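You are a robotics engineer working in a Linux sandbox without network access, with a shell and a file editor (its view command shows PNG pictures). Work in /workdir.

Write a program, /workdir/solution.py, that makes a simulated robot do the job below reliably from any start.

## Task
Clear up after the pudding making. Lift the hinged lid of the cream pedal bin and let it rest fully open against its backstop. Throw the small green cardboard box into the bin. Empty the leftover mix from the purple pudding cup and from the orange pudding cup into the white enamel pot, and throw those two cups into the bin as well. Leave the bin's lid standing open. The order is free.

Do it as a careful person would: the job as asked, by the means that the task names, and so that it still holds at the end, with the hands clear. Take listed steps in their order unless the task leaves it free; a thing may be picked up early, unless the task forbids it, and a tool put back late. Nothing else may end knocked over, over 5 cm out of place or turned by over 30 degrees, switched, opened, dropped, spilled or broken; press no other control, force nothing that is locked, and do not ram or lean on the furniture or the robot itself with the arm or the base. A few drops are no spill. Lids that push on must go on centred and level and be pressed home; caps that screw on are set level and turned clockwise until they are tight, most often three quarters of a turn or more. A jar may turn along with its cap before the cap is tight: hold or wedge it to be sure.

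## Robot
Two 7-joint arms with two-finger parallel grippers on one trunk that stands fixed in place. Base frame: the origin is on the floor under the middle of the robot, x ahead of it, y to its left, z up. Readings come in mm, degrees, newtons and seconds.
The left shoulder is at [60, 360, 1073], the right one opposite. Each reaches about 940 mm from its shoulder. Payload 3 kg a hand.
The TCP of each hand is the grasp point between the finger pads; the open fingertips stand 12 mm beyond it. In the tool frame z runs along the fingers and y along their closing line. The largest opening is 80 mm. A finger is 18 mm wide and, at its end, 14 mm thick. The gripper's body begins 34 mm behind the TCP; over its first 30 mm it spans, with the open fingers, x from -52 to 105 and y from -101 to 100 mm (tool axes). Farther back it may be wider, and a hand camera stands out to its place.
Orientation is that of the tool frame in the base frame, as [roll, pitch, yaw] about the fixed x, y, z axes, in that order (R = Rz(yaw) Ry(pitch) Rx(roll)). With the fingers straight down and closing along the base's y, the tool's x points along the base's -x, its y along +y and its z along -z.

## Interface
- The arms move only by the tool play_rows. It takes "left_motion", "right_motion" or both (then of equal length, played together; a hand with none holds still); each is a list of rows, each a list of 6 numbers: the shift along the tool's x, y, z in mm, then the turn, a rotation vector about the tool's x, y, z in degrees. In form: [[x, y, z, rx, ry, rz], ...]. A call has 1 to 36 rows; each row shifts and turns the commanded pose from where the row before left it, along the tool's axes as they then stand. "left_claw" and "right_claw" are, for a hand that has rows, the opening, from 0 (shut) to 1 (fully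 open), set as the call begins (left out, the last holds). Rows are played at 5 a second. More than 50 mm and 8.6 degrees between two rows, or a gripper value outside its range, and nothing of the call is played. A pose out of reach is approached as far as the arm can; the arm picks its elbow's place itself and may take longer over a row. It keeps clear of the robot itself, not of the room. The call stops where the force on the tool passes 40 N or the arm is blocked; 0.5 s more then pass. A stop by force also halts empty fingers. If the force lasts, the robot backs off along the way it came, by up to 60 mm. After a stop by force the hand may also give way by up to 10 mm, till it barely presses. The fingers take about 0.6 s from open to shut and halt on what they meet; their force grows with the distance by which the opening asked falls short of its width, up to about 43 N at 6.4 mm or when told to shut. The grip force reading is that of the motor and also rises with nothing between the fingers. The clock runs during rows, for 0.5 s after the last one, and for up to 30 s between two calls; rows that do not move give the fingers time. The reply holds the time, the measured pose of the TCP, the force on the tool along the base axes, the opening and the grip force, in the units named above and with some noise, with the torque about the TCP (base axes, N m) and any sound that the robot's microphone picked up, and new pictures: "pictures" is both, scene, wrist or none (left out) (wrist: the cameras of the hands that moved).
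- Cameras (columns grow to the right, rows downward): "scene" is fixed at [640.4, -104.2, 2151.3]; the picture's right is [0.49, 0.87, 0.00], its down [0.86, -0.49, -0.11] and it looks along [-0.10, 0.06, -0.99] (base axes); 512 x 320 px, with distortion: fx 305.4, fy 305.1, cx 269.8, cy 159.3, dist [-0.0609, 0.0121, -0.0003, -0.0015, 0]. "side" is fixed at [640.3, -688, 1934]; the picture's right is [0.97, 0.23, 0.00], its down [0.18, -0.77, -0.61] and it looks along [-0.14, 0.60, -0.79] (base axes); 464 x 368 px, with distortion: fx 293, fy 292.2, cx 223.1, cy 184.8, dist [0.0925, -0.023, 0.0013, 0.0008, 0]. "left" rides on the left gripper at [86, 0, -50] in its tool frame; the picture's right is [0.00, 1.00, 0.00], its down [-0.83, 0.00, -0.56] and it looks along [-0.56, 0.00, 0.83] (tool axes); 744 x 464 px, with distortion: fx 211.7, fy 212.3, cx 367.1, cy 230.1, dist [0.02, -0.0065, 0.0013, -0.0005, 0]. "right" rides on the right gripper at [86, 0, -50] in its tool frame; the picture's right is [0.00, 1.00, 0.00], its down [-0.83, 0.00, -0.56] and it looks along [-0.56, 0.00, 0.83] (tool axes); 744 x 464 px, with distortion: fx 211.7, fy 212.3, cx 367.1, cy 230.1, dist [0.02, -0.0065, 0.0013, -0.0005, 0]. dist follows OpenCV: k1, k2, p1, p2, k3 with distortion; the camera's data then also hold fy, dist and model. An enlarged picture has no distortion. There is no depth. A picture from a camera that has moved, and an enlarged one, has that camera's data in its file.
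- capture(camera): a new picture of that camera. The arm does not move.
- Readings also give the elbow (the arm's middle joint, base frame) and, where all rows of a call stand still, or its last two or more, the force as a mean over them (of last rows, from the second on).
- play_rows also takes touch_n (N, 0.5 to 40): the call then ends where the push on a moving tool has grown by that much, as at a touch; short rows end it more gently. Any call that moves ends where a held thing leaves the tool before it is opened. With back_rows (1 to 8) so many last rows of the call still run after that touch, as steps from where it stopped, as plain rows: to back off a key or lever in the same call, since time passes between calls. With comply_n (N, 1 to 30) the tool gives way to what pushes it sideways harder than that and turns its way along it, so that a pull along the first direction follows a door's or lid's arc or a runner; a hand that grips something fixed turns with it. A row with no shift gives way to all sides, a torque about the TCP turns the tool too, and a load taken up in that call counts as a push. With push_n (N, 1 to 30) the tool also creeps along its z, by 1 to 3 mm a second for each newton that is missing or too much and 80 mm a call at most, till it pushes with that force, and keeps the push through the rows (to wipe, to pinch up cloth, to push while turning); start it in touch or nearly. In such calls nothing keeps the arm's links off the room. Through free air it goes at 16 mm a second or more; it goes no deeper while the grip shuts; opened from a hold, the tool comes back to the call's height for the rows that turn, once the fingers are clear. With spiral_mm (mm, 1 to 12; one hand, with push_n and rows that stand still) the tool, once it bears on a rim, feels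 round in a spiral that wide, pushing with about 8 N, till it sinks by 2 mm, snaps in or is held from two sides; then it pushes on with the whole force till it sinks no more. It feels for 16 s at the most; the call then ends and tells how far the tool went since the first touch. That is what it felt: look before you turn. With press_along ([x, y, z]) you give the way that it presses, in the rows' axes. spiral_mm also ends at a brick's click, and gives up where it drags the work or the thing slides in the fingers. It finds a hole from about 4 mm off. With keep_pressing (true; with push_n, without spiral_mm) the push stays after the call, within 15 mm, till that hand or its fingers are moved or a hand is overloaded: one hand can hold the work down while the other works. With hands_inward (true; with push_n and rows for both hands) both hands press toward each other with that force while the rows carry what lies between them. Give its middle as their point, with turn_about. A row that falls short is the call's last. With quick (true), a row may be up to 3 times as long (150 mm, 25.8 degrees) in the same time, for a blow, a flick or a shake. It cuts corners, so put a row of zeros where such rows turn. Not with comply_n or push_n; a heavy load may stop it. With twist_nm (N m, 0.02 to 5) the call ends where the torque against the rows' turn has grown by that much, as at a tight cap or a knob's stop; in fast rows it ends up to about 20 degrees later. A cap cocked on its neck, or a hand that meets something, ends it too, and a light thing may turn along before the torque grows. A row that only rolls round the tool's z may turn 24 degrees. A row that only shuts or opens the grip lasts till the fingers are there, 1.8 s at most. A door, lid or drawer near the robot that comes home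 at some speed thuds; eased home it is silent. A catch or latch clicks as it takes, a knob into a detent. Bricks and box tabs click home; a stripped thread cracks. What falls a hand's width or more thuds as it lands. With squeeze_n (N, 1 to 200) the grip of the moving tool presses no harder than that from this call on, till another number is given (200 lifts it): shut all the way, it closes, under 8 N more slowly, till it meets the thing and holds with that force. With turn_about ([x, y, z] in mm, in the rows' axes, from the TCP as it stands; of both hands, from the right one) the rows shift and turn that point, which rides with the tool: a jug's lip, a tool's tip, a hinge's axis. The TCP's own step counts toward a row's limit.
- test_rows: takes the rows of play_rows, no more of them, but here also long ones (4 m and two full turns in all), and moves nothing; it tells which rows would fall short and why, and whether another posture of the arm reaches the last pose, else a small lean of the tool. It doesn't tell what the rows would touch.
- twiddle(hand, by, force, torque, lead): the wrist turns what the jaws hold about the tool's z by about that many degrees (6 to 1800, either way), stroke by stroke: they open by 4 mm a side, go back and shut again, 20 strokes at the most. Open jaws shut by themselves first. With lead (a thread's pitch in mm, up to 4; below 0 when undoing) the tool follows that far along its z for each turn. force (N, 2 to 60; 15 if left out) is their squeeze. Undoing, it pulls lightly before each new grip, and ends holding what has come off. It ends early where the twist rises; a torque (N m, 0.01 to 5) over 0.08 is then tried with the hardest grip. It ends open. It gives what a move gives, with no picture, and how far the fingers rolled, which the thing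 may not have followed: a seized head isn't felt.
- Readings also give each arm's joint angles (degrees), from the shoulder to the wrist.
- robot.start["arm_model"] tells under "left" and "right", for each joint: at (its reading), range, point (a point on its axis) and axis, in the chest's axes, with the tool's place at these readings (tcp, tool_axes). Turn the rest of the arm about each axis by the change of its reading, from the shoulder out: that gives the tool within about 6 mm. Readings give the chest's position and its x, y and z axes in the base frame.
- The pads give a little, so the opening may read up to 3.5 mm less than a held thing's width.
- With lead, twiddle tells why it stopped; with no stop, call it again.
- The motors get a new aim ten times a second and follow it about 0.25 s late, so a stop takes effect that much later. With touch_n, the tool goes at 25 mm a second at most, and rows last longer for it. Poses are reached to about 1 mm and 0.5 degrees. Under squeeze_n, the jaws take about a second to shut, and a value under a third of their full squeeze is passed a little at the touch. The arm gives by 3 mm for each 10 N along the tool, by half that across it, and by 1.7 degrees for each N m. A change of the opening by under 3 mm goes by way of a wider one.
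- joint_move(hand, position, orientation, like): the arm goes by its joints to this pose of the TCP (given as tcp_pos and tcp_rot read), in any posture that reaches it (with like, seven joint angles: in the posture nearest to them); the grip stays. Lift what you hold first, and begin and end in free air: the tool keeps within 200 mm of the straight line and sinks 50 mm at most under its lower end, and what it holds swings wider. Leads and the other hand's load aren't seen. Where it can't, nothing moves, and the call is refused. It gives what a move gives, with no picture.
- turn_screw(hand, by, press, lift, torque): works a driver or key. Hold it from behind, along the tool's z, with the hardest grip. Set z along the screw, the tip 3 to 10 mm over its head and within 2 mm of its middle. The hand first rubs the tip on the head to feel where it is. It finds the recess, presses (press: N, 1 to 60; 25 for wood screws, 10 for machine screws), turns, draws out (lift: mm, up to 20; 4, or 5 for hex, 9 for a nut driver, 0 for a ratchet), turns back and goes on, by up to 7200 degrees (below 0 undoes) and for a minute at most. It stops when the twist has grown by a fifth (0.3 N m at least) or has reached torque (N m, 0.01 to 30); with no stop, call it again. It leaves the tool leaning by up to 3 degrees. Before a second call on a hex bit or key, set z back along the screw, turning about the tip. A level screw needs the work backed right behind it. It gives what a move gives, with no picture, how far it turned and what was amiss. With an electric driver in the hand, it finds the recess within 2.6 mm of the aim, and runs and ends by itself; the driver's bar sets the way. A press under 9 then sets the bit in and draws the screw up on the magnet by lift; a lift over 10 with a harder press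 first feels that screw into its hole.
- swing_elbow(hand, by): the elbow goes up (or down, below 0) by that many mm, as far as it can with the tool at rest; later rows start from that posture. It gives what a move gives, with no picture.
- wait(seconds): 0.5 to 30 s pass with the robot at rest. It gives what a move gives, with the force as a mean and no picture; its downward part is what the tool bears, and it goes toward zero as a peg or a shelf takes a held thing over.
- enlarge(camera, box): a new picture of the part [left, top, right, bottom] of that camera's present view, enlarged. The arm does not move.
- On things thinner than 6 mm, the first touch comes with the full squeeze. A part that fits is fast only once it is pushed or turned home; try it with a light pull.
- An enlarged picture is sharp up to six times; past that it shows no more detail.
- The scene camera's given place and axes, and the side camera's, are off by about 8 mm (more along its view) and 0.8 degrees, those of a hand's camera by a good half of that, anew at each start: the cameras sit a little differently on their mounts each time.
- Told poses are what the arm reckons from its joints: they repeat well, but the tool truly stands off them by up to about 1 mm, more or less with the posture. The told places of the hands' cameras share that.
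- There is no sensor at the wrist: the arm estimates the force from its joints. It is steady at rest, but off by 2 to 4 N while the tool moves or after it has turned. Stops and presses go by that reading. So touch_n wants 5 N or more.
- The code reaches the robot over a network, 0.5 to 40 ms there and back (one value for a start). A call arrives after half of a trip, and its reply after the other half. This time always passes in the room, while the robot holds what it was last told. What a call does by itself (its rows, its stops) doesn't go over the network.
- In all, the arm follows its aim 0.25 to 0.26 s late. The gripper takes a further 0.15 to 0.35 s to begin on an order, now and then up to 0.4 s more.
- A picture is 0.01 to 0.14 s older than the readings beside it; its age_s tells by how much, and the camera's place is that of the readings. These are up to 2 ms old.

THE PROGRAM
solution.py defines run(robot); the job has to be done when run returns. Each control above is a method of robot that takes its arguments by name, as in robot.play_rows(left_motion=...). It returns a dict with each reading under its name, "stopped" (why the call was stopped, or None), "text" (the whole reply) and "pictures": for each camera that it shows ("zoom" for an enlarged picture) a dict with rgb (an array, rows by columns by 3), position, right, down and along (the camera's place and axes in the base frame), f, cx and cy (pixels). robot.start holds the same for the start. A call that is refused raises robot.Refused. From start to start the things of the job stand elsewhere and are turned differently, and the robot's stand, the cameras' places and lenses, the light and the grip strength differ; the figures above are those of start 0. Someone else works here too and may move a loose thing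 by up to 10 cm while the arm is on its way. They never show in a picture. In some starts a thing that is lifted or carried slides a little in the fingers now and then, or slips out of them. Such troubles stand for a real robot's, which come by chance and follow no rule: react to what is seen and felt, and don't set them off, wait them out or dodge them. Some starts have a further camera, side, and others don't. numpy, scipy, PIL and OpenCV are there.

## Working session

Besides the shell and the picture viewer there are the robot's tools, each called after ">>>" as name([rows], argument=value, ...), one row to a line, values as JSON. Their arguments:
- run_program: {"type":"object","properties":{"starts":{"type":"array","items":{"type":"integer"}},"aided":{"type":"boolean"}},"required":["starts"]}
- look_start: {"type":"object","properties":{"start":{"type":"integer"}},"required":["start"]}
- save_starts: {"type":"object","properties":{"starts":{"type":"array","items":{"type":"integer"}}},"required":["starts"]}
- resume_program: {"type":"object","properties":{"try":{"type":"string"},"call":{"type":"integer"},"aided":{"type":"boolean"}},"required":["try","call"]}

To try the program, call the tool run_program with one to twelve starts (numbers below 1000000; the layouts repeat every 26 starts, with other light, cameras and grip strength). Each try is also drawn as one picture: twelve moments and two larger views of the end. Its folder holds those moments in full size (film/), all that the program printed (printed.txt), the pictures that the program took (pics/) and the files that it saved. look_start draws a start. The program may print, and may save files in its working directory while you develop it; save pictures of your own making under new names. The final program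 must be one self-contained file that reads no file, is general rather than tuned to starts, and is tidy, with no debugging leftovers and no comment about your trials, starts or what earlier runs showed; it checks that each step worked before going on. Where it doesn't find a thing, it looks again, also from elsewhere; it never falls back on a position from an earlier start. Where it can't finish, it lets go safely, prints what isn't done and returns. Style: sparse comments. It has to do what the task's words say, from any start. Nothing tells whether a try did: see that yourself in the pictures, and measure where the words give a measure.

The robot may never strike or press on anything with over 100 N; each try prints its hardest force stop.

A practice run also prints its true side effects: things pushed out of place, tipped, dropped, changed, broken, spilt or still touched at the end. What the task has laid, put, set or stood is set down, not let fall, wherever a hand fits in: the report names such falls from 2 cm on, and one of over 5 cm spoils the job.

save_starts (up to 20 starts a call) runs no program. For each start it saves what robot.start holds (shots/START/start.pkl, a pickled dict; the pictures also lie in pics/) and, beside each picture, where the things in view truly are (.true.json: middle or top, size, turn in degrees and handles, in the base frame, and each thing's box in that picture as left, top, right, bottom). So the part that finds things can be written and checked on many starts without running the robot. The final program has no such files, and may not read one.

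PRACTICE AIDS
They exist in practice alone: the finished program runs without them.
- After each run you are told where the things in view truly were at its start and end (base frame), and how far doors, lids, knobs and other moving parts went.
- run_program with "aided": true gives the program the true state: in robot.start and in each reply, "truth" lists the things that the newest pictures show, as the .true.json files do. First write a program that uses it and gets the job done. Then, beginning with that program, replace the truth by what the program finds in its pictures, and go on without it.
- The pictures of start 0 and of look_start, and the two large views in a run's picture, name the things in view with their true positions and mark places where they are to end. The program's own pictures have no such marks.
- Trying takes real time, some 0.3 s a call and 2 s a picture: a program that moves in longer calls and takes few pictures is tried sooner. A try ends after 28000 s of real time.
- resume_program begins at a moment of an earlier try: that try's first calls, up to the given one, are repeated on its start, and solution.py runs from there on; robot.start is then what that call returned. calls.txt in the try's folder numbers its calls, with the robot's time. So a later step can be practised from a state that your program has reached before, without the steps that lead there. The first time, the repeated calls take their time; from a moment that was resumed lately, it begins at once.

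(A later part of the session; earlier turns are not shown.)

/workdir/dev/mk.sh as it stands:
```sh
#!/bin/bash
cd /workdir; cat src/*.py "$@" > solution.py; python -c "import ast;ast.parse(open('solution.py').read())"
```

View /tmp/a.png

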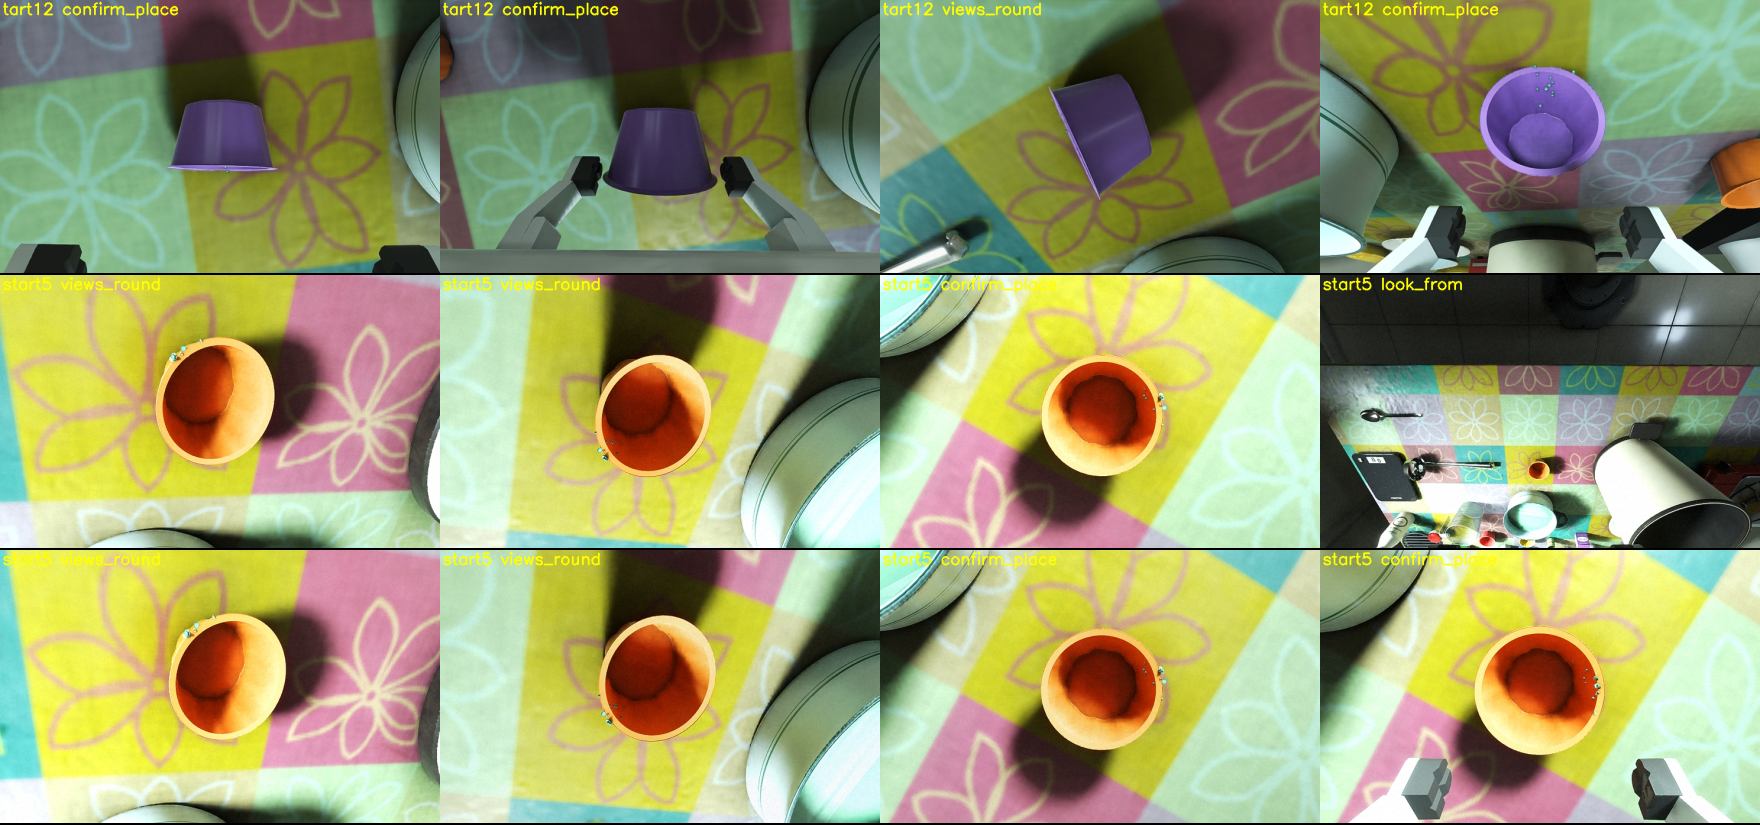

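```bash
cd /workdir && dev/mk.sh && wc -l solution.py src/*.py && cat src/a_head.py src/c_view.py src/c_wfind.py
```

```text
  1235 solution.py
    97 src/a_head.py
   141 src/b_plan.py
    83 src/c_paths.py
   125 src/c_view.py
   183 src/c_wfind.py
   135 src/d_hand.py
    34 src/e_place.py
   233 src/f_job.py
   196 src/g_act.py
     8 src/z_run.py
  2470 total
"""Open the pedal bin, empty both pudding cups into the pot, and bin the cups and the box.

Lengths are in mm in the base frame; a pose is a 4 x 4 matrix.
"""
from collections import Counter, namedtuple
from contextlib import contextmanager, suppress
from functools import lru_cache, partial
from itertools import combinations, product

import cv2
import numpy as np
from scipy.optimize import least_squares, minimize
from scipy.spatial.transform import Rotation

TABLE_Z = 760.0
CUP_RADIUS, CUP_FOOT_RADIUS, CUP_HEIGHT = 39.0, 26.0, 47.0
POT_RADIUS, POT_RIM_Z = 105.0, TABLE_Z + 92
BIN_RADIUS, HINGE_Z = 125.0, TABLE_Z + 349
TAB_REACH, TAB_HALF_WIDTH = 269.0, 36.0
LID_OPEN = 94.0

X, Y, Z = np.eye(3)


class Trouble(Exception):
    """A step did not go as it should."""


# Geometry

def unit(v):
    v = np.asarray(v, float)
    return v / np.linalg.norm(v, axis=-1, keepdims=True)


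def shift(x=0.0, y=0.0, z=0.0):
    pose = np.eye(4)
    pose[:3, 3] = x, y, z
    return pose


def turn(axis, degrees):
    x, y, z = axis
    k = np.array([[0, -z, y], [z, 0, -x], [-y, x, 0]])
    a = np.radians(degrees)
    pose = np.eye(4)
    pose[:3, :3] += np.sin(a) * k + (1 - np.cos(a)) * k @ k
    return pose


def apply(pose, points):
    return np.asarray(points, float) @ pose[:3, :3].T + pose[:3, 3]


def bearing(v):
    return np.degrees(np.arctan2(v[1], v[0]))


def wrap(degrees):
    return (degrees + 180) % 360 - 180


def apart(a, b):
    return np.linalg.norm(a[:2] - b[:2])


def difference(a, b):
    """The shift and the rotation vector, in a's axes, that lead from pose a to pose b."""
    step = np.linalg.solve(a, b)
    return step[:3, 3], Rotation.from_matrix(step[:3, :3]).as_rotvec(degrees=True)


def span(a, b):
    """One measure of how far two poses are apart; a degree counts as 3 mm."""
    offset, rotation = difference(a, b)
    return np.linalg.norm([*offset, *3 * rotation])


def between(a, b, count):
    """So many evenly spaced poses after a, the last being b."""
    offset, rotation = difference(a, b)
    angle = np.linalg.norm(rotation)
    axis = rotation / angle if angle > 1e-9 else Z
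    return [a @ shift(*offset * t) @ turn(axis, angle * t) for t in np.arange(1, count + 1) / count]


def refine(start, path, mm, degrees):
    """The path with poses put in so that no step is longer than given."""
    poses = []
    for a, b in zip([start, *path], path):
        offset, rotation = difference(a, b)
        count = max(np.linalg.norm(offset) / mm, np.linalg.norm(rotation) / degrees, 1)
        poses += between(a, b, int(np.ceil(count - 1e-6)))
    return poses


FINGERS_DOWN = turn(X, 180)


# Pictures

PURPLE, ORANGE, BOX = "purple cup", "orange cup", "green box"
# For each colour: the hues over which it fades in and out, and the saturation that the cloth stays under.
TINTS = {PURPLE: ((216, 230, 286, 300), 0.14), ORANGE: ((3, 9, 28, 36), 0.45), BOX: ((97, 110, 138, 150), 0.5),
         "mix": ((115, 128, 172, 188), 0.12)}


def tint_map(rgb, name):
    """How strongly each pixel shows a colour; over 1 on a thing of that colour."""
    hues, usual = TINTS[name]
    hue, saturation, value = cv2.split(cv2.cvtColor(cv2.GaussianBlur(rgb, None, 0.8), cv2.COLOR_RGB2HSV))
    in_shade = hue - value / 17
    return np.interp(in_shade, hues, (0, 1, 1, 0)).astype(np.float32) * saturation / usual * np.minimum(value / 18, 1)


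def edge_map(rgb, spread):
    """The doubled angle of the edge nearest to each pixel, as a vector that fades with the edge."""
    image = cv2.GaussianBlur(np.sqrt(rgb + 8), None, 0.8)
    dx, dy = (cv2.Sobel(image, -1, k, 1 - k, scale=1 / 8) for k in (1, 0))
    tensor = np.stack([(dx * dx - dy * dy).sum(2), (2 * dx * dy).sum(2), (dx * dx + dy * dy).sum(2)], -1)
    tensor = cv2.GaussianBlur(tensor / np.sqrt(tensor[..., 2:] + 0.04), None, spread)
    return tensor[..., :2] / (tensor[..., 2:] + 0.3 / (spread + 1))


class View:
    """An undistorted picture with its camera."""

    def __init__(self, picture, mount_error):
        self.rgb = np.asarray(picture["rgb"], np.float32)
        self.f, self.centre = picture["f"], np.array([picture["cx"], picture["cy"]])
        self.told = shift(*picture["position"])
        self.told[:3, :3] = np.column_stack([picture["right"], picture["down"], picture["along"]])
        self.pose = self.told @ mount_error
        self.tint, self.edges = (lru_cache(3)(partial(make, self.rgb)) for make in (tint_map, edge_map))

    @property
    def eye(self):
        return self.pose[:3, 3]

    def project(self, points):
        p = (np.asarray(points, float) - self.eye) @ self.pose[:3, :3]
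        return self.centre + self.f * p[..., :2] / np.maximum(p[..., 2:], 1)

    def cast(self, pixels, z):
        """Where the rays through the pixels reach the height z."""
        flat = (np.asarray(pixels, float) - self.centre) / self.f
        rays = flat @ self.pose[:3, :2].T + self.pose[:3, 2]
        return self.eye + rays * (z - self.eye[2]) / np.minimum(rays[..., 2:], -1e-3)

    def sample(self, points, image=None):
        """The picture's values at these points in space; NaN outside of it."""
        return pick(self.rgb if image is None else image, self.project(points))

    def scale(self, points):
        """Pixels to a mm round these points."""
        return self.f / max((np.reshape(points, (-1, 3)).mean(0) - self.eye) @ self.pose[:3, 2], 50)

    def alignment(self, pixels, slack):
        """For each piece of these lines, how well an edge within slack pixels runs along it (up to 1)."""
        spread = 1.4 ** round(np.log(np.clip(slack / 2, 0.7, 12)) / np.log(1.4))
        dx, dy = np.moveaxis(np.diff(pixels, axis=1), -1, 0)
        cos, sin = np.moveaxis(pick(self.edges(spread), (pixels[:, 1:] + pixels[:, :-1]) / 2), -1, 0)
        return np.nan_to_num(((dy * dy - dx * dx) * cos - 2 * dx * dy * sin) / (dx * dx + dy * dy + 1e-6))

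    def trace(self, lines, slack):
        """How well edges within slack mm follow each of these lines in space."""
        return self.alignment(self.project(lines), slack * self.scale(lines)).mean(1)


def pick(image, pixels):
    at = pixels.reshape(-1, pixels.shape[-2], 2).astype(np.float32)
    values = [cv2.remap(image, at[k:k + 30000], None, cv2.INTER_LINEAR, borderValue=(np.nan,) * 4)
              for k in range(0, len(at), 30000)]
    return np.concatenate(values).reshape(pixels.shape[:-1] + image.shape[2:])


def grid(*axes):
    return np.stack(np.meshgrid(*axes, indexing="ij"), -1)


def cloth_pattern(view, plane):
    """The table seen from straight above, with its contrast evened out, and where it is in view."""
    grey = np.log(view.sample(plane).mean(-1) + 10)
    seen = np.isfinite(grey)
    grey = np.where(seen, grey, 4).astype(np.float32)
    detail = cv2.GaussianBlur(grey, None, 1) - cv2.GaussianBlur(grey, None, 4)
    detail /= np.sqrt(cv2.GaussianBlur(detail ** 2, None, 8)) + 0.01
    return np.clip(128 + 50 * detail, 0, 255).astype(np.uint8), cv2.erode(seen.astype(np.uint8), np.ones((25, 25)))


def find_mount_error(views):
    """How the camera sits on its mount: the correction, made to the views, that aligns the cloth in them."""
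    corner, step = np.array([200, -900, TABLE_Z]), 2.0
    plane = corner + step * grid(np.arange(400), np.arange(900), [0])[:, :, 0]
    patterns = [(view, *cloth_pattern(view, plane)) for view in views]
    matches = []
    for (a, image_a, seen_a), (b, image_b, seen_b) in combinations(patterns, 2):
        spots = cv2.goodFeaturesToTrack(image_a, 500, 0.05, 10, mask=seen_a & seen_b, blockSize=15)
        if spots is None:
            continue
        moved, tracked, misfit = cv2.calcOpticalFlowPyrLK(image_a, image_b, spots, None, winSize=(27, 27), maxLevel=2)
        good = (tracked[:, 0] == 1) & (misfit[:, 0] < 14) & (np.linalg.norm(moved - spots, axis=2)[:, 0] < 16)
        if good.any():
            ends = [corner + step * np.pad(p[good, 0, ::-1], ((0, 0), (0, 1))) for p in (spots, moved)]
            matches.append((a, a.project(ends[0]), b, b.project(ends[1])))
    if sum(len(match[1]) for match in matches) < 40:
        return np.eye(4)

    def correction(p):
        return shift(*6 * p[:3]) @ turn(X, 0.6 * p[3]) @ turn(Y, 0.6 * p[4]) @ turn(Z, 0.6 * p[5])

    def disagreement(p):
        for view in views:
            view.pose = view.told @ correction(p)
        gaps = [(a.cast(in_a, TABLE_Z) - b.cast(in_b, TABLE_Z))[:, :2].ravel() for a, in_a, b, in_b in matches]
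        return np.concatenate([*gaps, 0.3 * p])

    best = np.zeros(6)
    for scale in (4, 0.5):
        best = least_squares(disagreement, best, loss="cauchy", f_scale=scale).x
    disagreement(best)
    return correction(best)


# Finding things. A spot is (x, y, yaw) on the table; a score rates many spots at once.

def circle(radius, z, count=48, start=-180, end=180):
    angles = np.radians(np.linspace(start, end, count + 1, axis=-1))
    return np.stack([radius * np.cos(angles), radius * np.sin(angles), z + 0 * angles], -1)


def block(xs, ys, zs):
    return grid(xs, ys, zs).reshape(-1, 3)


def polyline(corners, count):
    return np.concatenate([np.linspace(a, b, count, endpoint=False) for a, b in zip(corners, corners[1:])]
                          + [corners[-1:]])


def spot_pose(spot):
    return shift(spot[0], spot[1], TABLE_Z) @ turn(Z, spot[2])


def stand(spots, points):
    """A thing's points, with the thing standing at each of the spots."""
    x, y, z = np.moveaxis(np.asarray(points, float), -1, 0)
    cos, sin = np.cos(np.radians(spots[:, 2:])), np.sin(np.radians(spots[:, 2:]))
    return np.stack([spots[:, :1] + cos * x - sin * y, spots[:, 1:2] + sin * x + cos * y, TABLE_Z + z + 0 * cos], -1)


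def search(score, views, middle, reach, step):
    """The best spot within reach of the middle, and its score, from ever finer grids."""
    def rate(spots, slack):
        parts = np.array_split(spots, len(spots) // 2000 + 1)
        return np.mean([np.concatenate([score(view, part, slack) for part in parts]) for view in views], 0)

    step = np.array(step, float)
    counts = np.ceil(np.array(reach) / np.maximum(step, 1))
    cells = block(*(np.arange(-n, n + 1) for n in counts))
    while True:
        cells = cells[np.argsort(-rate(middle + cells * step, max(step[0], 1)))[:10 * np.count_nonzero(counts)]]
        if step[0] < 1:
            best = middle + cells[0] * step
            return best, rate(best[None], 2)[0]
        around = block(*(np.arange(-n, n + 1) for n in np.sign(counts)))
        cells, step = np.unique((2 * cells[:, None] + around).reshape(-1, 3), axis=0), step / 2


def track(score, views, spot):
    """Where a thing that stood at the spot stands now, and its score; the spot itself, if it has stayed."""
    _, stayed = search(score, views, spot, (8, 8, 0), (4, 4, 0))
    elsewhere, moved = search(score, views, spot, (130, 130, 0), (8, 8, 0))
    return (elsewhere, moved) if moved > stayed + 0.05 else (spot, stayed)


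def brightness(view, points):
    return view.sample(points).mean(-1)


def ramp(values, low, high):
    return np.nan_to_num(np.clip((values - low) / (high - low), 0, 1))


def bin_score(view, spots, slack):
    """Edges along the bin's top, and round the part of its wall that faces the camera."""
    toward = view.eye[:2] - spots[:, :2]
    facing = np.column_stack([spots[:, :2], bearing(toward.T)])
    half = np.degrees(np.arccos(np.minimum(BIN_RADIUS / np.linalg.norm(toward, axis=1), 0.99)))
    foot = circle(BIN_RADIUS - 3, 22, 20, -half, half)
    rise = np.linspace(0, 320, 13)[:, None] * Z
    wall = np.concatenate([foot[:, :1] + rise[::-1], foot[:, 1:-1], foot[:, -1:] + rise], 1)
    top = circle(BIN_RADIUS - 1, HINGE_Z - TABLE_Z)
    return sum(view.trace(stand(facing, line), slack) for line in (wall, top)) / 2


def tab_score(view, spots, slack):
    """A dark tab on the pale lid, and a dark pedal under it, with edges round them."""
    lid = np.fmax.reduce(brightness(view, stand(spots, circle(105, 365, 6, -30, 30))), 1, keepdims=True)
    total = 0
    for near, far, half, z, weight in ((122, TAB_REACH - BIN_RADIUS, TAB_HALF_WIDTH, 352, 0.7), (130, 174, 46, 42, 0.3)):
        outline = polyline([(near, -half, z), (far, -half, z), (far, 0, z), (far, half, z), (near, half, z)], 5)
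        face = grid([near + 9, far - 5], np.linspace(5 - half, half - 5, 7), [z]).reshape(-1, 3)
        dark = ramp(brightness(view, stand(spots, face)) / lid, 0.6, 0.35).mean(1)
        total = total + weight * dark * (1 + view.trace(stand(spots, outline), slack)) / 2
    return total


def shut_bin_score(view, spots, slack):
    return (bin_score(view, spots, slack) + tab_score(view, spots, slack)) / 2


def mouth_score(view, spots, slack):
    """The open bin's black mouth, with an edge round it."""
    height = HINGE_Z - TABLE_Z - 4
    inside, outside = (brightness(view, stand(spots, circle(BIN_RADIUS + k * (8 + slack), height))) for k in (-1.5, 1))
    dark = ramp(outside / (inside + 8), 1, 2).mean(1)
    return (dark + view.trace(stand(spots, circle(BIN_RADIUS - 1, height)), slack)) / 2


def pot_score(view, spots, slack):
    """An edge round the pot's rim, with mix inside."""
    mix = ramp(view.sample(stand(spots, circle(45, 55, 15)), view.tint("mix")), 0.2, 1).mean(1)
    return view.trace(stand(spots, circle(POT_RADIUS - 1, POT_RIM_Z - TABLE_Z, 64)), slack) * (1 + 2 * mix) / 3


def handle_score(view, spots, slack):
    """How much darker than its surroundings the loop of the pot's handle is."""
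    loop, around = (brightness(view, stand(spots, circle(radius, 67, 14, -90, 90) + 112 * X)) for radius in (34, 50))
    return ramp(around / (loop + 5), 1, 2).mean(1)


def silhouette(pixels, count=56):
    """Evenly spaced points round the convex hull of each set of pixels."""
    farthest = (pixels @ circle(1, 0, 32)[:, :2].T).argmax(1)
    corners = np.take_along_axis(pixels, farthest[..., None], 1)
    corners[:, -1] = corners[:, 0]
    way = np.cumsum(np.linalg.norm(np.diff(corners, axis=1, prepend=corners[:, :1]), axis=2) + 1e-6, 1)
    rows = 2 * np.arange(len(pixels))[:, None]
    return np.stack([np.interp(rows + np.linspace(0.001, 1, count + 1), (rows + way / way[:, -1:]).ravel(), c.ravel())
                     for c in np.moveaxis(corners, -1, 0)], -1)


def thing_score(name, shape, view, spots, slack):
    """Edges round a convex thing's outline, with its colour inside and not outside."""
    points = stand(spots, shape)
    outline, scale = silhouette(view.project(points)), view.scale(points)
    rim, middle = (outline[:, 1:] + outline[:, :-1]) / 2, outline.mean(1, keepdims=True)
    margin = scale * (0.7 * slack + np.resize([0.8, 2.4], rim.shape[1]))[:, None]
    outward = margin * unit(np.diff(outline, axis=1)[..., ::-1] * (1, -1) + 1e-9)
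    within, beyond, core = (pick(view.tint(name), p) for p in (rim - outward, rim + outward, (4 * rim + middle) / 5))
    step = ramp(within, 0.15, 0.8) * ramp((within - beyond) / (within + 0.3), 0, 0.4)
    return ramp(ramp(core, 0.6, 1).mean(1), 0, 0.3) * (step + view.alignment(outline, slack * scale)).mean(1) / 2


def lid_score(view, frames):
    """For each pose of the lid: edges along its rim and tab, and a face that is not black."""
    rim, face = (circle(radius, 2, 40, -130, 130) + BIN_RADIUS * X for radius in (BIN_RADIUS - 1, 80))
    tab = polyline([(x, y * TAB_HALF_WIDTH, 5) for x, y in ((246, -1), (TAB_REACH, -1), (TAB_REACH, 1), (246, 1))], 6)
    rim, face, tab = (np.array([apply(frame, points) for frame in frames]) for points in (rim, face, tab))
    black = ramp(brightness(view, face) / view.rgb.mean(), 0.45, 0.25).mean(1)
    return (1 - black) * np.mean([view.trace(lines, slack) for lines in (rim, tab) for slack in (2, 4)], 0)


def find_lid_angle(views, bin_pose):
    """The lid's angle and its score. Of angles that fit alike, the one at the backstop is likeliest."""
    angles = np.arange(0, LID_OPEN + 6, 0.25)
    scores = np.mean([lid_score(view, [lid_frame(bin_pose, angle) for angle in angles]) for view in views], 0)
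    best = np.argmax(scores + 0.05 * (np.abs(angles - LID_OPEN) <= 1))
    return angles[best], scores[best]


def patches(view, name):
    """Places on the table that show a thing's colour, the largest first."""
    plane = grid(np.arange(200, 1000, 4), np.arange(-800, 800, 4), [TABLE_Z + 45])[:, :, 0]
    density = cv2.GaussianBlur(ramp(view.sample(plane, view.tint(name)), 0.9, 1.3), None, 6)
    peaks = (density == cv2.dilate(density, np.ones((21, 21)))) & (density > 0.03)
    return plane[peaks][np.argsort(-density[peaks])][:8]


def lies_in_bin(view, name, bin_spot):
    """Whether a thing's colour covers about as much of the bin's floor (in square mm) as the thing can."""
    floor = grid(np.arange(-110, 111, 2), np.arange(-110, 111, 2), [50])[:, :, 0]
    tint = view.sample(apply(spot_pose(bin_spot), floor), view.tint(name))
    return 60 < 4 * np.sum(tint[np.linalg.norm(floor[..., :2], axis=2) < 110] > 1) < 9000


def find_held_rim(view, name, rim):
    """The pose of a held cup's rim, which may have slid and turned between the pads from the given one."""
    pads = rim @ turn(X, 90) @ shift(z=-TABLE_Z)
    flange = [apply(turn(X, -90), circle(CUP_RADIUS - inset, 0, 40)) for inset in (2, 4, 6)]

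    def score(view, slides, slack):
        outer, top, inner = (apply(pads, stand(slides, line)) for line in flange)
        coloured = ramp(view.sample(top, view.tint(name)), 0.15, 0.8).mean(1)
        return coloured * (view.trace(outer, slack) + view.trace(inner, slack)) / 2

    slide, fit = search(score, [view], (0, 0, 0), (15, 15, 30), (3, 3, 6))
    return pads @ spot_pose(slide) @ turn(X, -90) if fit > 0.3 else rim


def bare_share(view, name, rim):
    """The share of a held cup's opening that shows the cup's own colour."""
    disc = np.vstack([circle(radius, 0, 2 * radius) for radius in range(3, 31, 3)])
    return ramp(view.sample(apply(rim, disc), view.tint(name)), 0.5, 1).mean()
```

```bash
cd /workdir && cat src/e_place.py src/g_act.py src/z_run.py
```

```text
# A way for a loose thing to rest on the table: its corners, how far its yaw has to be searched,
# and the height and the headings for a grip from above.
Rest = namedtuple("Rest", "shape turning grip_height headings")


def toppled(shape, pose, *others):
    points = apply(pose, shape - shape[:, 2].max() / 2 * Z)
    return Rest(points - points[:, 2].min() * Z, *others)


CUP_SHAPE = np.vstack([circle(CUP_RADIUS, CUP_HEIGHT - 3, 32), circle(CUP_FOOT_RADIUS, 0, 16)])
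BOX_SHAPE, FLAP_EDGE = block((-28, 28), (-15, 15), (0, 74)), block((-28, 28), [-20], [74])
UPRIGHT_CUP = Rest(CUP_SHAPE, 0, None, None)
UPRIGHT_BOX = Rest(np.vstack([BOX_SHAPE, FLAP_EDGE]), 180, 64, (0, 90, 180, 270))
CUP_RESTS = (UPRIGHT_CUP, toppled(CUP_SHAPE, turn(Y, 75), 180, 29, (0, 180)),
             toppled(CUP_SHAPE, turn(Y, 180), 0, 30, range(0, 360, 30)))
BOX_RESTS = (UPRIGHT_BOX, toppled(BOX_SHAPE, turn(Y, 90), 90, 40, (0, 180)),
             toppled(BOX_SHAPE, turn(X, 90), 90, 20, (90, 270)))
RESTS = {PURPLE: CUP_RESTS, ORANGE: CUP_RESTS, BOX: BOX_RESTS}
LEAST_SCORE = {PURPLE: 0.6, ORANGE: 0.6, BOX: 0.5}


class Place:
    """Where, within reach of a spot, and in which of these rests a loose thing best fits the views."""

    def __init__(self, name, rests, views, near, reach):
        fits = [(*search(partial(thing_score, name, rest.shape), views, near, (reach, reach, rest.turning),
                         (8, 8, 24)), rest) for rest in rests]
        self.spot, self.score, self.rest = max(fits, key=lambda fit: fit[1])
        self.radius = np.linalg.norm(self.rest.shape[:, :2], axis=1).max()
        self.height = self.rest.shape[:, 2].max() + 2
        self.middle = np.array([*self.spot[:2], TABLE_Z + self.height / 2])


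def persist(step, tries, worthwhile=lambda: True):
    """Repeat a step till it goes through; tells whether it did."""
    for _ in range(tries):
        try:
            step()
            return True
        except Trouble as trouble:
            print(f"Trouble: {trouble}")
            if not worthwhile():
                break
    return False


class Job(Scout):
    def __init__(self, robot):
        super().__init__(robot)
        self.to_empty, self.to_throw = [PURPLE, ORANGE], [BOX, PURPLE, ORANGE]
        self.approaches, self.pours_made, self.vain_searches = Counter(), Counter(), Counter()
        self.grips_tried = {name: [] for name in self.to_throw}

    def look_over(self):
        """Calibrate both cameras, and find the bin and the pot."""
        overviews = []
        for hand in (self.left, self.right):
            self.use(hand)
            views = [hand.look_wide(), *(self.look_from(viewpoint) for viewpoint in VIEWPOINTS[::-1])]
            hand.mount_error = find_mount_error(views)
            overviews += [views[0], views[-1]]
        for name, find, views in (("bin", self.find_bin, overviews), ("pot", self.find_pot, overviews[2:])):
            if not find(views) and self.seek({name: find}, (self.right, self.left)):
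                raise Trouble(f"the {name} is not to be seen")

    def open_lid(self):
        self.use(self.left)
        if self.lid_angle < 8:
            self.lid_angle = 0.0
            self.find_tab()
        plans = self.lid_swings()
        if not plans:
            self.use(self.right)
            plans = self.lid_swings()
        hand, path = self.hand, best_of(plans, "the lid").path
        hand.grip(TAB_OPENING)
        self.begin(plans[0], ())
        if self.lid_angle == 0:
            self.confirm("bin", self.bin, shut_bin_score, 0.4)
        with hand.along(path[:-2]):
            hand.follow(path[1:2], mm=12, touch_n=12)
            hand.follow(path[2:-3], mm=14)
            hand.follow(path[-3:-2], mm=5, rest=2)
        hand.follow(path[-2:], mm=15)
        self.find_lid([hand.look(apply(lid_frame(spot_pose(self.bin), LID_OPEN), 230 * X), 150)])
        if self.lid_angle < LID_OPEN:
            self.examine_lid()
        if self.lid_angle < LID_OPEN:
            raise Trouble(f"the lid stands at {self.lid_angle:.0f} degrees")

    def wanted(self):
        return [name for name in self.to_throw if self.vain_searches[name] < 2 and self.approaches[name] < 6]

    def disturbed(self, name):
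        return self.approaches[name] + self.vain_searches[name] > 0

    def survey(self):
        """Find the bin, the pot and what is still to be thrown. A missing thing may have fallen into the bin."""
        self.places = {}
        finders = {"bin": self.find_bin_again, "pot": self.find_pot}
        for name in sorted(self.wanted(), key=self.disturbed):
            finders[name] = partial(self.find_thing, name, self.disturbed(name))
        for name in self.seek(finders, (self.right, self.left)):
            self.vain_searches[name] += 1
            if self.approaches[name]:
                self.go(camera_poses(self.hand.camera, np.array([*self.bin[:2], TABLE_Z + 40]), 480 * Z))
                if self.seen_in_bin(name):
                    self.to_throw.remove(name)

    def is_full(self, name):
        return name in self.to_empty and self.places[name].rest is UPRIGHT_CUP

    def choose(self):
        """The next thing, with its plan: one that is begun, unless it keeps failing, else the easiest."""
        for hand in (self.right, self.left):
            self.use(hand)
            plans = {name: plan for name in self.places
                     for plan in self.picks(name, self.is_full(name), self.grips_tried[name])[:1]}
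            if plans:
                name = min(plans, key=lambda name: (self.approaches[name] // 3, not self.disturbed(name), plans[name].cost))
                return name, plans[name]
        raise Trouble("what is left is out of sight or out of reach")

    def grasp(self, name, path):
        hand = self.hand
        with hand.along(path[:4]):
            self.confirm_place(name, path)
            hand.follow(path[1:2])
            self.confirm_place(name, path)
            self.grips_tried[name].append(path[3])
            hand.follow(path[1:3], mm=12, touch_n=10)
            self.confirm_place(name, path)
            hand.follow(path[3:4], mm=8, touch_n=10)
            if not hand.holds():
                hand.open()
                raise Trouble(f"the fingers missed the {name}")
        del self.places[name]

    def check_hold(self, name):
        if self.hand.gap < LEAST_GAP:
            raise Trouble(f"the {name} has slipped out of the fingers")

    def lift(self, pose, name):
        self.hand.follow([pose], mm=18)
        self.check_hold(name)

    def inspect_cup(self, name):
        """The grip on the held cup, allowing for a marked turn in the fingers, and how bare its inside is."""
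        self.check_hold(name)
        meant = self.hand.aim @ np.linalg.inv(CUP_GRIP)
        view = self.hand.look(meant[:3, 3], 60)
        rim = find_held_rim(view, name, meant)
        grip = np.linalg.solve(rim, self.hand.aim) if span(meant, rim) > 36 else CUP_GRIP
        return grip, bare_share(view, name, rim)

    def empty(self, name):
        grip, before = self.inspect_cup(name)
        hand, path = self.hand, best_of(self.pours_from_here(grip), "the pot").path
        carry, pour = path[:1 - len(POUR_TILTS)], path[-len(POUR_TILTS):]
        with hand.along([hand.aim, *path]):
            hand.follow(carry, mm=22, degrees=5)
            self.check_hold(name)
            self.confirm("pot", self.pot, pot_score, 0.3)
            hand.follow(pour[1:5], mm=15, degrees=5)
            hand.follow(pour[5:], degrees=2.2, rest=35)
            self.pours_made[name] += 1
            hand.follow(pour[-2::-1])
        grip, after = self.inspect_cup(name)
        tipped_enough = (pour[-1] @ np.linalg.inv(grip))[2, 2] < 0
        if not tipped_enough or (after < before + 0.08 and self.pours_made[name] < 2):
            raise Trouble(f"some mix may be left in the {name}")
        self.to_empty.remove(name)

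    def throw(self, name):
        hand, path = self.hand, best_of(self.throws(), "the bin").path
        with hand.along(path):
            hand.follow(path[1:-1], mm=30)
            self.confirm("bin", self.bin, mouth_score, 0.4)
            hand.follow(path[-1:], mm=20)
            self.check_hold(name)
            thuds = hand.thuds
            hand.open()
            if hand.thuds == thuds and not self.seen_in_bin(name):
                raise Trouble(f"the {name} {'sticks in the fingers' if hand.holds() else 'was not seen to land'}")
        self.to_throw.remove(name)
        hand.follow(path[-2:-7:-1])

    def let_go(self, pick):
        """Set down what the hand still holds, if possible where it was picked up, and raise the open hand."""
        hand = self.hand
        if hand.holds():
            with suppress(Trouble):
                hand.follow(carry_path(hand.aim, pick[4], self.bin[:2]), mm=22, degrees=5)
            with suppress(Trouble):
                hand.follow([shift(z=pick[3][2, 3] - 3 - hand.aim[2, 3]) @ hand.aim], mm=10, touch_n=10)
            hand.open()
            hand.follow(hand.aim @ np.linalg.solve(pick[3], pick[2::-1]), mm=15)
        hand.follow([shift(z=max(TABLE_Z + 200 - hand.aim[2, 3], 0)) @ hand.aim])
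        hand.open()

    def clear_one(self):
        self.survey()
        if not self.wanted():
            return
        name, plan = self.choose()
        pick = np.array(plan.path[:5])
        steps = [partial(self.lift, pick[4]), *[self.empty] * self.is_full(name), self.throw]
        self.begin(plan)
        self.approaches[name] += 1
        self.grasp(name, pick)
        if not all(persist(partial(step, name), 4, self.hand.holds) for step in steps):
            self.let_go(pick)

    def do(self):
        self.look_over()
        persist(self.open_lid, 4)
        for _ in range(12):
            if self.wanted() and self.lid_angle > 80:
                persist(self.clear_one, 1)
        self.examine_lid()
        if self.lid_angle < LID_OPEN:
            persist(self.open_lid, 2)

    def left_undone(self):
        return (["open the lid fully"] * (self.lid_angle < LID_OPEN)
                + [f"empty the {name} into the pot" for name in self.to_empty]
                + [f"throw the {name} into the bin" for name in self.to_throw])


def run(robot):
    job = Job(robot)
    persist(job.do, 1)
    persist(job.park, 2)
    undone = job.left_undone()
    print("Not done: " + "; ".join(undone) if undone else "All done.")
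```

```bash
cd /workdir && cat src/f_job.py src/d_hand.py
```

```text
# The job

# Places (x, y for the right arm, z, yaw) from which a hand looks over the table.
VIEWPOINTS = ((420, -260, 1330, 0), (400, -330, 1200, 50), (400, -200, 1200, -40))

Plan = namedtuple("Plan", "cost path posture")


def best_of(plans, goal):
    if not plans:
        raise Trouble(f"there is no free way to {goal}")
    return plans[0]


class Planner:
    """What is known of the table, and ways for the working hand between the things on it."""

    def __init__(self, robot):
        self.left, self.right = Hand(robot, "left"), Hand(robot, "right")
        self.hand = self.left
        self.bin, self.lid_angle, self.pot, self.clutter = None, 0.0, None, None
        self.places = {}

    def obstacles(self, without=None):
        other = self.left if self.hand is self.right else self.right
        found = [post((-150, 0), 50, 1500), Cylinder(other.aim, 140, -300, 12)]
        if self.bin is not None:
            found.append(post(self.bin, BIN_RADIUS + 2, HINGE_Z - TABLE_Z, BIN_RADIUS - 12))
            found.append(post(apply(spot_pose(self.bin), 130 * X), 50, 45))
            for angle in {self.lid_angle, LID_OPEN} if without != "lid" else ():
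                lid = lid_frame(spot_pose(self.bin), angle)
                found.append(Cylinder(lid @ shift(BIN_RADIUS), BIN_RADIUS + 3, -3, 29))
                found.append(Cylinder(lid @ shift(TAB_REACH - 35), 46, -3, 8))
        if self.pot is not None:
            height = POT_RIM_Z - TABLE_Z
            found += [post(self.pot, POT_RADIUS + 3, height, POT_RADIUS - 7), self.clutter,
                      post(apply(spot_pose(self.pot), (POT_RADIUS + 5) * X), 45, height - 12)]
        return found + [post(place.spot, place.radius, place.height)
                        for name, place in self.places.items() if name != without]

    def rank(self, paths, penalties=0, without=None, extra=OPEN_FINGERS, from_here=False):
        """Plans for those of the paths that the arm can follow, the safest first."""
        if not paths:
            return []
        now = self.hand.posture
        index, cost, first = self.hand.model.rate(paths, self.obstacles(without), extra, now if from_here else None)
        cost = cost + 0.08 * np.abs(first - now).max(1) + np.broadcast_to(penalties, len(paths))[index]
        plans = {}
        for k in np.argsort(cost):
            plans.setdefault(index[k], Plan(cost[k], paths[index[k]], first[k]))
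        return list(plans.values())

    def begin(self, plan, extra=OPEN_FINGERS):
        self.hand.travel(plan.path[0], plan.posture, self.obstacles(), extra)

    def go(self, poses, penalties=0):
        """Take the empty hand to the safest of these poses."""
        self.hand.open()
        self.begin(best_of(self.rank([[pose] for pose in poses], penalties), "a viewpoint"))
        self.hand.follow([], rest=1)

    def park(self):
        self.go([shift(290, -560 * self.hand.mirror, 1350) @ turn(Z, 180) @ FINGERS_DOWN])

    def use(self, hand):
        if hand is not self.hand:
            self.park()
            self.hand = hand

    def lid_swings(self):
        styles = list(product((0, 15), (-35, -50, -65), (0, -25, 25), (90, -90)))
        paths = [lid_path(spot_pose(self.bin), self.lid_angle, LID_OPEN + 1, *style) for style in styles]
        return self.rank(paths, [abs(skew) / 80 - slant / 100 for _, slant, skew, _ in styles], "lid", ())

    def pours(self, grip, without=None):
        out = unit(self.pot[:2] - self.hand.model.shoulder[:2])
        styles = list(product((0, 22), (-42, 25, 42), (-40, 0, 30), (-45, -20, 20, 45, 70)))
        paths = [pour_path(grip, self.pot[:2] - nearer * out, lip, bearing(out) + first, bearing(out) + last)
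                 for nearer, lip, first, last in styles]
        return self.rank(paths, [nearer / 50 + abs(lip) / 150 for nearer, lip, _, _ in styles], without)

    def pours_from_here(self, grip):
        pours = self.pours(grip)
        paths = [[*carry_path(self.hand.aim, pour.path[0], self.bin[:2]), *pour.path[1:]] for pour in pours]
        return self.rank(paths, [pour.cost / 2 for pour in pours], from_here=True)

    def picks(self, name, full, failed):
        """Plans for picking a thing up, unlike the failed grips; for a full cup, those that lead on to a pour."""
        place = self.places[name]
        if place.rest is UPRIGHT_CUP:
            paths = [cup_pick_path(place.spot[:2], heading) for heading in range(0, 360, 15)]
        else:
            point = (*place.spot[:2], TABLE_Z + place.rest.grip_height)
            paths = [top_pick_path(point, place.spot[2] + heading, lean)
                     for heading in place.rest.headings for lean in (0, -15, 15, 30, -30, 45)]
        penalties = [np.arccos(-path[3][2, 2]) / 2 + 2 * sum(span(path[3], grip) < 100 for grip in failed)
                     for path in paths]
        picks = self.rank(paths, penalties, name)
        if not full or not picks:
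            return picks
        pairs = list(product(picks[:12], self.pours(CUP_GRIP, name)[:6]))
        paths = [[*pick.path, *carry_path(pick.path[-1], pour.path[0], self.bin[:2]), *pour.path[1:]]
                 for pick, pour in pairs]
        return self.rank(paths, [(pick.cost + pour.cost) / 2 for pick, pour in pairs], name)

    def throws(self):
        hand, middle = self.hand, self.bin[:2]
        front = unit(spot_pose(self.bin)[:2, 0] + 1.5 * unit(hand.model.shoulder[:2] - middle))
        sides = unit([hand.aim[:2, 3] - middle, (-1, -0.7 * hand.mirror), (-1, -0.2 * hand.mirror)])
        styles = list(product(middle + BIN_BERTH * sides, (15, 45), (-15, 20, 55), (25, 45), range(0, 360, 45)))
        paths = [throw_path(hand.aim, beside, shift(*middle + nearer * front, HINGE_Z + 25)
                            @ turn(Z, heading * hand.mirror) @ turn(Y, -lean) @ FINGERS_DOWN @ turn(Z, roll), middle)
                 for beside, nearer, heading, lean, roll in styles]
        penalties = [nearer / 80 + lean / 100 + abs(path[-1][2, 1])
                     for (_, nearer, _, lean, _), path in zip(styles, paths)]
        return self.rank(paths, penalties, extra=HELD_CUP, from_here=True)


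class Scout(Planner):
    """Moves the hands' cameras about to find things. A finder takes views and tells whether it succeeded."""

    def look_from(self, viewpoint):
        x, y, z, yaw = viewpoint
        mirror = self.hand.mirror
        self.go([shift(x - out, mirror * (y - out), z) @ turn(Z, 180 + mirror * yaw) @ FINGERS_DOWN
                 for out in (0, 50, 100)], (0, 0.3, 0.6))
        return self.hand.look_wide()

    def seek(self, finders, hands):
        """Try the named finders from one viewpoint after another; gives the names of what stays unseen."""
        for hand, viewpoint in product(hands, VIEWPOINTS):
            if finders:
                self.use(hand)
                with suppress(Trouble):
                    views = [self.look_from(viewpoint)]
                    finders = {name: find for name, find in finders.items() if not find(views)}
        return list(finders)

    def views_round(self, target, radius, away, above):
        """Views of a ball from two sides, as far as the arm gets there."""
        views = []
        for side in (40, -40, 0, 90, -90):
            heading = turn(Z, bearing(self.hand.model.shoulder - target) + side)
            with suppress(Trouble):
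                self.go(camera_poses(self.hand.camera, target, apply(heading, (away, 0, above)), (0, 12)))
                views.append(self.hand.look(target, radius))
            if len(views) == 2:
                break
        if not views:
            raise Trouble("there is no free way to a viewpoint")
        return views

    def find_bin(self, views):
        spot, score = search(bin_score, views, (620, 100, 0), (260, 400, 0), (12, 12, 0))
        if score > 0.37:
            self.bin, _ = search(tab_score, views, spot, (0, 0, 180), (6, 0, 3))
        return score > 0.37

    def find_bin_again(self, views):
        spot, score = track(bin_score, views, self.bin)
        if score > 0.37:
            self.bin = spot
        return score > 0.37

    def find_pot(self, views):
        spot, score = search(pot_score, views, (700, -200, 0), (330, 400, 0), (10, 10, 0))
        if score > 0.4:
            self.pot, _ = search(handle_score, views, spot, (0, 0, 180), (1, 0, 5))
            self.clutter = self.clutter or Clutter(spot[:2])
        return score > 0.4

    def find_thing(self, name, disturbed, views):
        """Look closely at the likeliest patches; from two sides, if the thing may have toppled."""
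        rests = RESTS[name] if disturbed else RESTS[name][:1]
        guesses = [Place(name, rests, views, (x, y, 0), 32) for x, y, _ in patches(views[0], name)]
        for guess in sorted(guesses, key=lambda place: -place.score)[:2]:
            if guess.score < LEAST_SCORE[name] / 2:
                break
            with suppress(Trouble):
                close = self.views_round(guess.middle, 90, 130, 260) if disturbed else [self.hand.look(guess.middle, 90)]
                place = Place(name, rests, close, guess.spot, 24)
                if place.score > LEAST_SCORE[name]:
                    self.places[name] = place
                    return True
        return False

    def find_tab(self):
        """Fix the shut bin's spot from close above its tab."""
        pose = spot_pose(self.bin)
        tab = apply(lid_frame(pose, 0), (TAB_REACH - 10) * X)
        self.go(camera_poses(self.hand.camera, tab, 70 * pose[:3, 0] + 200 * Z))
        spot, score = search(shut_bin_score, [self.hand.look(tab, 90)], self.bin, (16, 16, 12), (4, 4, 3))
        if score < 0.5:
            self.seek({"bin": self.find_bin}, (self.left, self.right))
            raise Trouble("the lid's tab is not where it seemed")
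        self.bin = spot

    def find_lid(self, views):
        angle, score = find_lid_angle(views, spot_pose(self.bin))
        if score > 0.27:
            self.lid_angle = LID_OPEN if angle > LID_OPEN - 1.7 else float(angle)
        return score > 0.27

    def examine_lid(self):
        self.use(self.left)
        views = self.views_round(apply(lid_frame(spot_pose(self.bin), 60), BIN_RADIUS * X), 270, 300, 240)
        self.find_bin_again(views)
        if not self.find_lid(views):
            raise Trouble("the lid is not to be seen")

    def confirm(self, name, spot, score, least):
        """Check from where the hand is that the bin or the pot still stands at its spot, and update the spot."""
        now, fit = track(score, [self.hand.look_round()], spot)
        if now is not spot and fit > least - 0.1:
            spot[:] = now
            raise Trouble(f"the {name} has moved")
        if fit < least:
            raise Trouble(f"the {name} is not where it was")

    def confirm_place(self, name, path):
        """Check that the thing still lies at its place, and shift the path by the little that it is off."""
        old = self.places[name]
        new = Place(name, [old.rest], [self.hand.look(old.middle, 95)], old.spot, 32)
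        turned = abs(wrap(2 * (new.spot[2] - old.spot[2]))) / 2
        if new.score < 0.85 * LEAST_SCORE[name] or apart(new.spot, old.spot) > 10 or turned > 12:
            raise Trouble(f"the {name} is not where it was")
        self.places[name] = new
        path[:] = shift(*new.middle - old.middle) @ path

    def seen_in_bin(self, name):
        return lies_in_bin(self.hand.look((*self.bin[:2], TABLE_Z + 40), 130), name, self.bin)


# The robot

FULL_OPENING, LEAST_GAP, SQUEEZE = 80.0, 15.0, 20.0


class Hand:
    """One arm with its gripper and camera."""

    def __init__(self, robot, side):
        self.robot, self.side, self.reading = robot, side, robot.start
        self.mirror = 1 if side == "right" else -1
        self.model = Kinematics(robot.start, side)
        self.aim = self.measured()
        self.lens = View(robot.start["pictures"][side], np.eye(4))
        self.camera = np.linalg.solve(self.aim, self.lens.pose)
        self.mount_error = np.eye(4)
        self.thuds = 0

    def read(self, name):
        return np.array(self.reading[f"{self.side}_{name}"], float)

    def measured(self):
        pose = shift(*self.read("tcp_pos"))
        pose[:3, :3] = Rotation.from_euler("xyz", self.read("tcp_rot"), degrees=True).as_matrix()
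        return pose

    @property
    def posture(self):
        return np.radians(self.read("joint angles"))

    @property
    def gap(self):
        return float(self.read("finger_gap"))

    def order(self, control, **arguments):
        try:
            self.reading = control(**arguments)
        except self.robot.Refused as refusal:
            raise Trouble(f"the {self.side} arm refused a move: {refusal}") from None
        self.thuds += "thud" in self.reading["text"]

    def play(self, poses, **options):
        rows = [np.concatenate(difference(a, b)).tolist() for a, b in zip([self.aim, *poses], poses)]
        self.order(self.robot.play_rows, **{f"{self.side}_motion": rows}, **options)

    def check_arrival(self, pose):
        offset, rotation = difference(self.measured(), pose)
        if self.reading["stopped"] or np.linalg.norm(offset) > 6 or np.linalg.norm(rotation) > 3:
            self.aim = self.measured()
            raise Trouble(f"the {self.side} hand stopped short: {self.reading['stopped'] or 'out of reach'}")
        self.aim = pose

    def follow(self, path, mm=35.0, degrees=7.0, rest=0, **options):
        """Move through the poses in rows no longer than given, then stand still for some rows."""
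        poses = refine(self.aim, path, mm, degrees)
        poses += [poses[-1] if poses else self.aim] * rest
        for k in range(0, len(poses), 36):
            part = poses[k:k + 36]
            self.play(part, **options)
            self.check_arrival(part[-1])

    @contextmanager
    def along(self, path):
        """Back out to the start of the path if there is trouble on it."""
        try:
            yield
        except Trouble:
            passed = np.argmin([span(a, self.aim) + span(self.aim, b) - span(a, b) for a, b in zip(path, path[1:])])
            self.follow(path[passed::-1], mm=15, degrees=5)
            raise

    def grip(self, opening, squeeze=200):
        """Work the fingers until they stand still."""
        self.play([self.aim] * 4, squeeze_n=squeeze, **{f"{self.side}_claw": opening / FULL_OPENING})
        for _ in range(4):
            before = self.gap
            self.order(self.robot.wait, seconds=0.5)
            if abs(self.gap - before) < 0.5:
                break

    def open(self):
        if self.gap < FULL_OPENING - 1:
            self.grip(FULL_OPENING)

    def holds(self):
        """Shut the fingers and feel whether something is between them."""
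        self.grip(0, SQUEEZE)
        return self.gap > LEAST_GAP

    def swing(self, pose, posture):
        """Go to the pose by the joints."""
        angles = Rotation.from_matrix(pose[:3, :3]).as_euler("xyz", degrees=True)
        self.order(self.robot.joint_move, hand=self.side, position=pose[:3, 3].tolist(),
                   orientation=angles.tolist(), like=np.degrees(posture).tolist())
        self.check_arrival(pose)

    def travel(self, pose, posture, obstacles, extra=OPEN_FINGERS):
        """Go to the pose and posture through free air, by way of another posture where needed."""
        now = self.posture
        wanted = min(45, 0.8 * self.model.clearance(np.array([now, posture]), obstacles, extra).min())
        spread = np.random.default_rng(0).normal(size=(150, 7)) * np.linspace(0, 0.6, 150)[:, None]
        vias = np.clip((now + posture) / 2 + spread, self.model.low + 0.15, self.model.high - 0.15)
        routes = np.concatenate([np.linspace(now, vias, 9)[1:], np.linspace(vias, posture, 9)[1:]])
        gaps = self.model.clearance(routes.reshape(-1, 7), obstacles, extra).reshape(16, -1).min(0)
        best = np.argmax(np.minimum(gaps, wanted))
        if gaps[best] < min(wanted, 8):
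            raise Trouble(f"the {self.side} arm has no free way")
        if best > 0 or np.abs(posture - now).max() > 1.6:
            tcp, tool, _, _ = self.model.forward(vias[best][None])
            via = shift(*tcp[0])
            via[:3, :3] = Rotation.from_matrix(tool[0]).as_matrix()
            self.swing(via, vias[best])
        self.swing(pose, posture)

    def enlarge(self, box):
        reply = self.robot.enlarge(camera=self.side, box=[int(v) for v in box])
        return View(reply["pictures"]["zoom"], self.mount_error)

    def look_wide(self):
        """A picture of what lies ahead of the fingers."""
        height, width = self.lens.rgb.shape[:2]
        return self.enlarge([0.17 * width, 0, 0.83 * width, 0.66 * height])

    def look_round(self):
        return self.enlarge([0, 0, *self.lens.rgb.shape[1::-1]])

    def look(self, point, radius):
        """An enlarged picture of a ball round the point."""
        x, y, depth = apply(np.linalg.inv(self.measured() @ self.camera @ self.mount_error), point)
        size = np.array(self.lens.rgb.shape[1::-1])
        half = size / size[1] * np.clip(self.lens.f * radius / max(depth, 1), size[1] / 12, size[1] / 2)
        middle = np.clip(self.lens.centre + self.lens.f * np.array([x, y]) / max(depth, 1), half, size - half)
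        return self.enlarge([*(middle - half), *(middle + half)])
```

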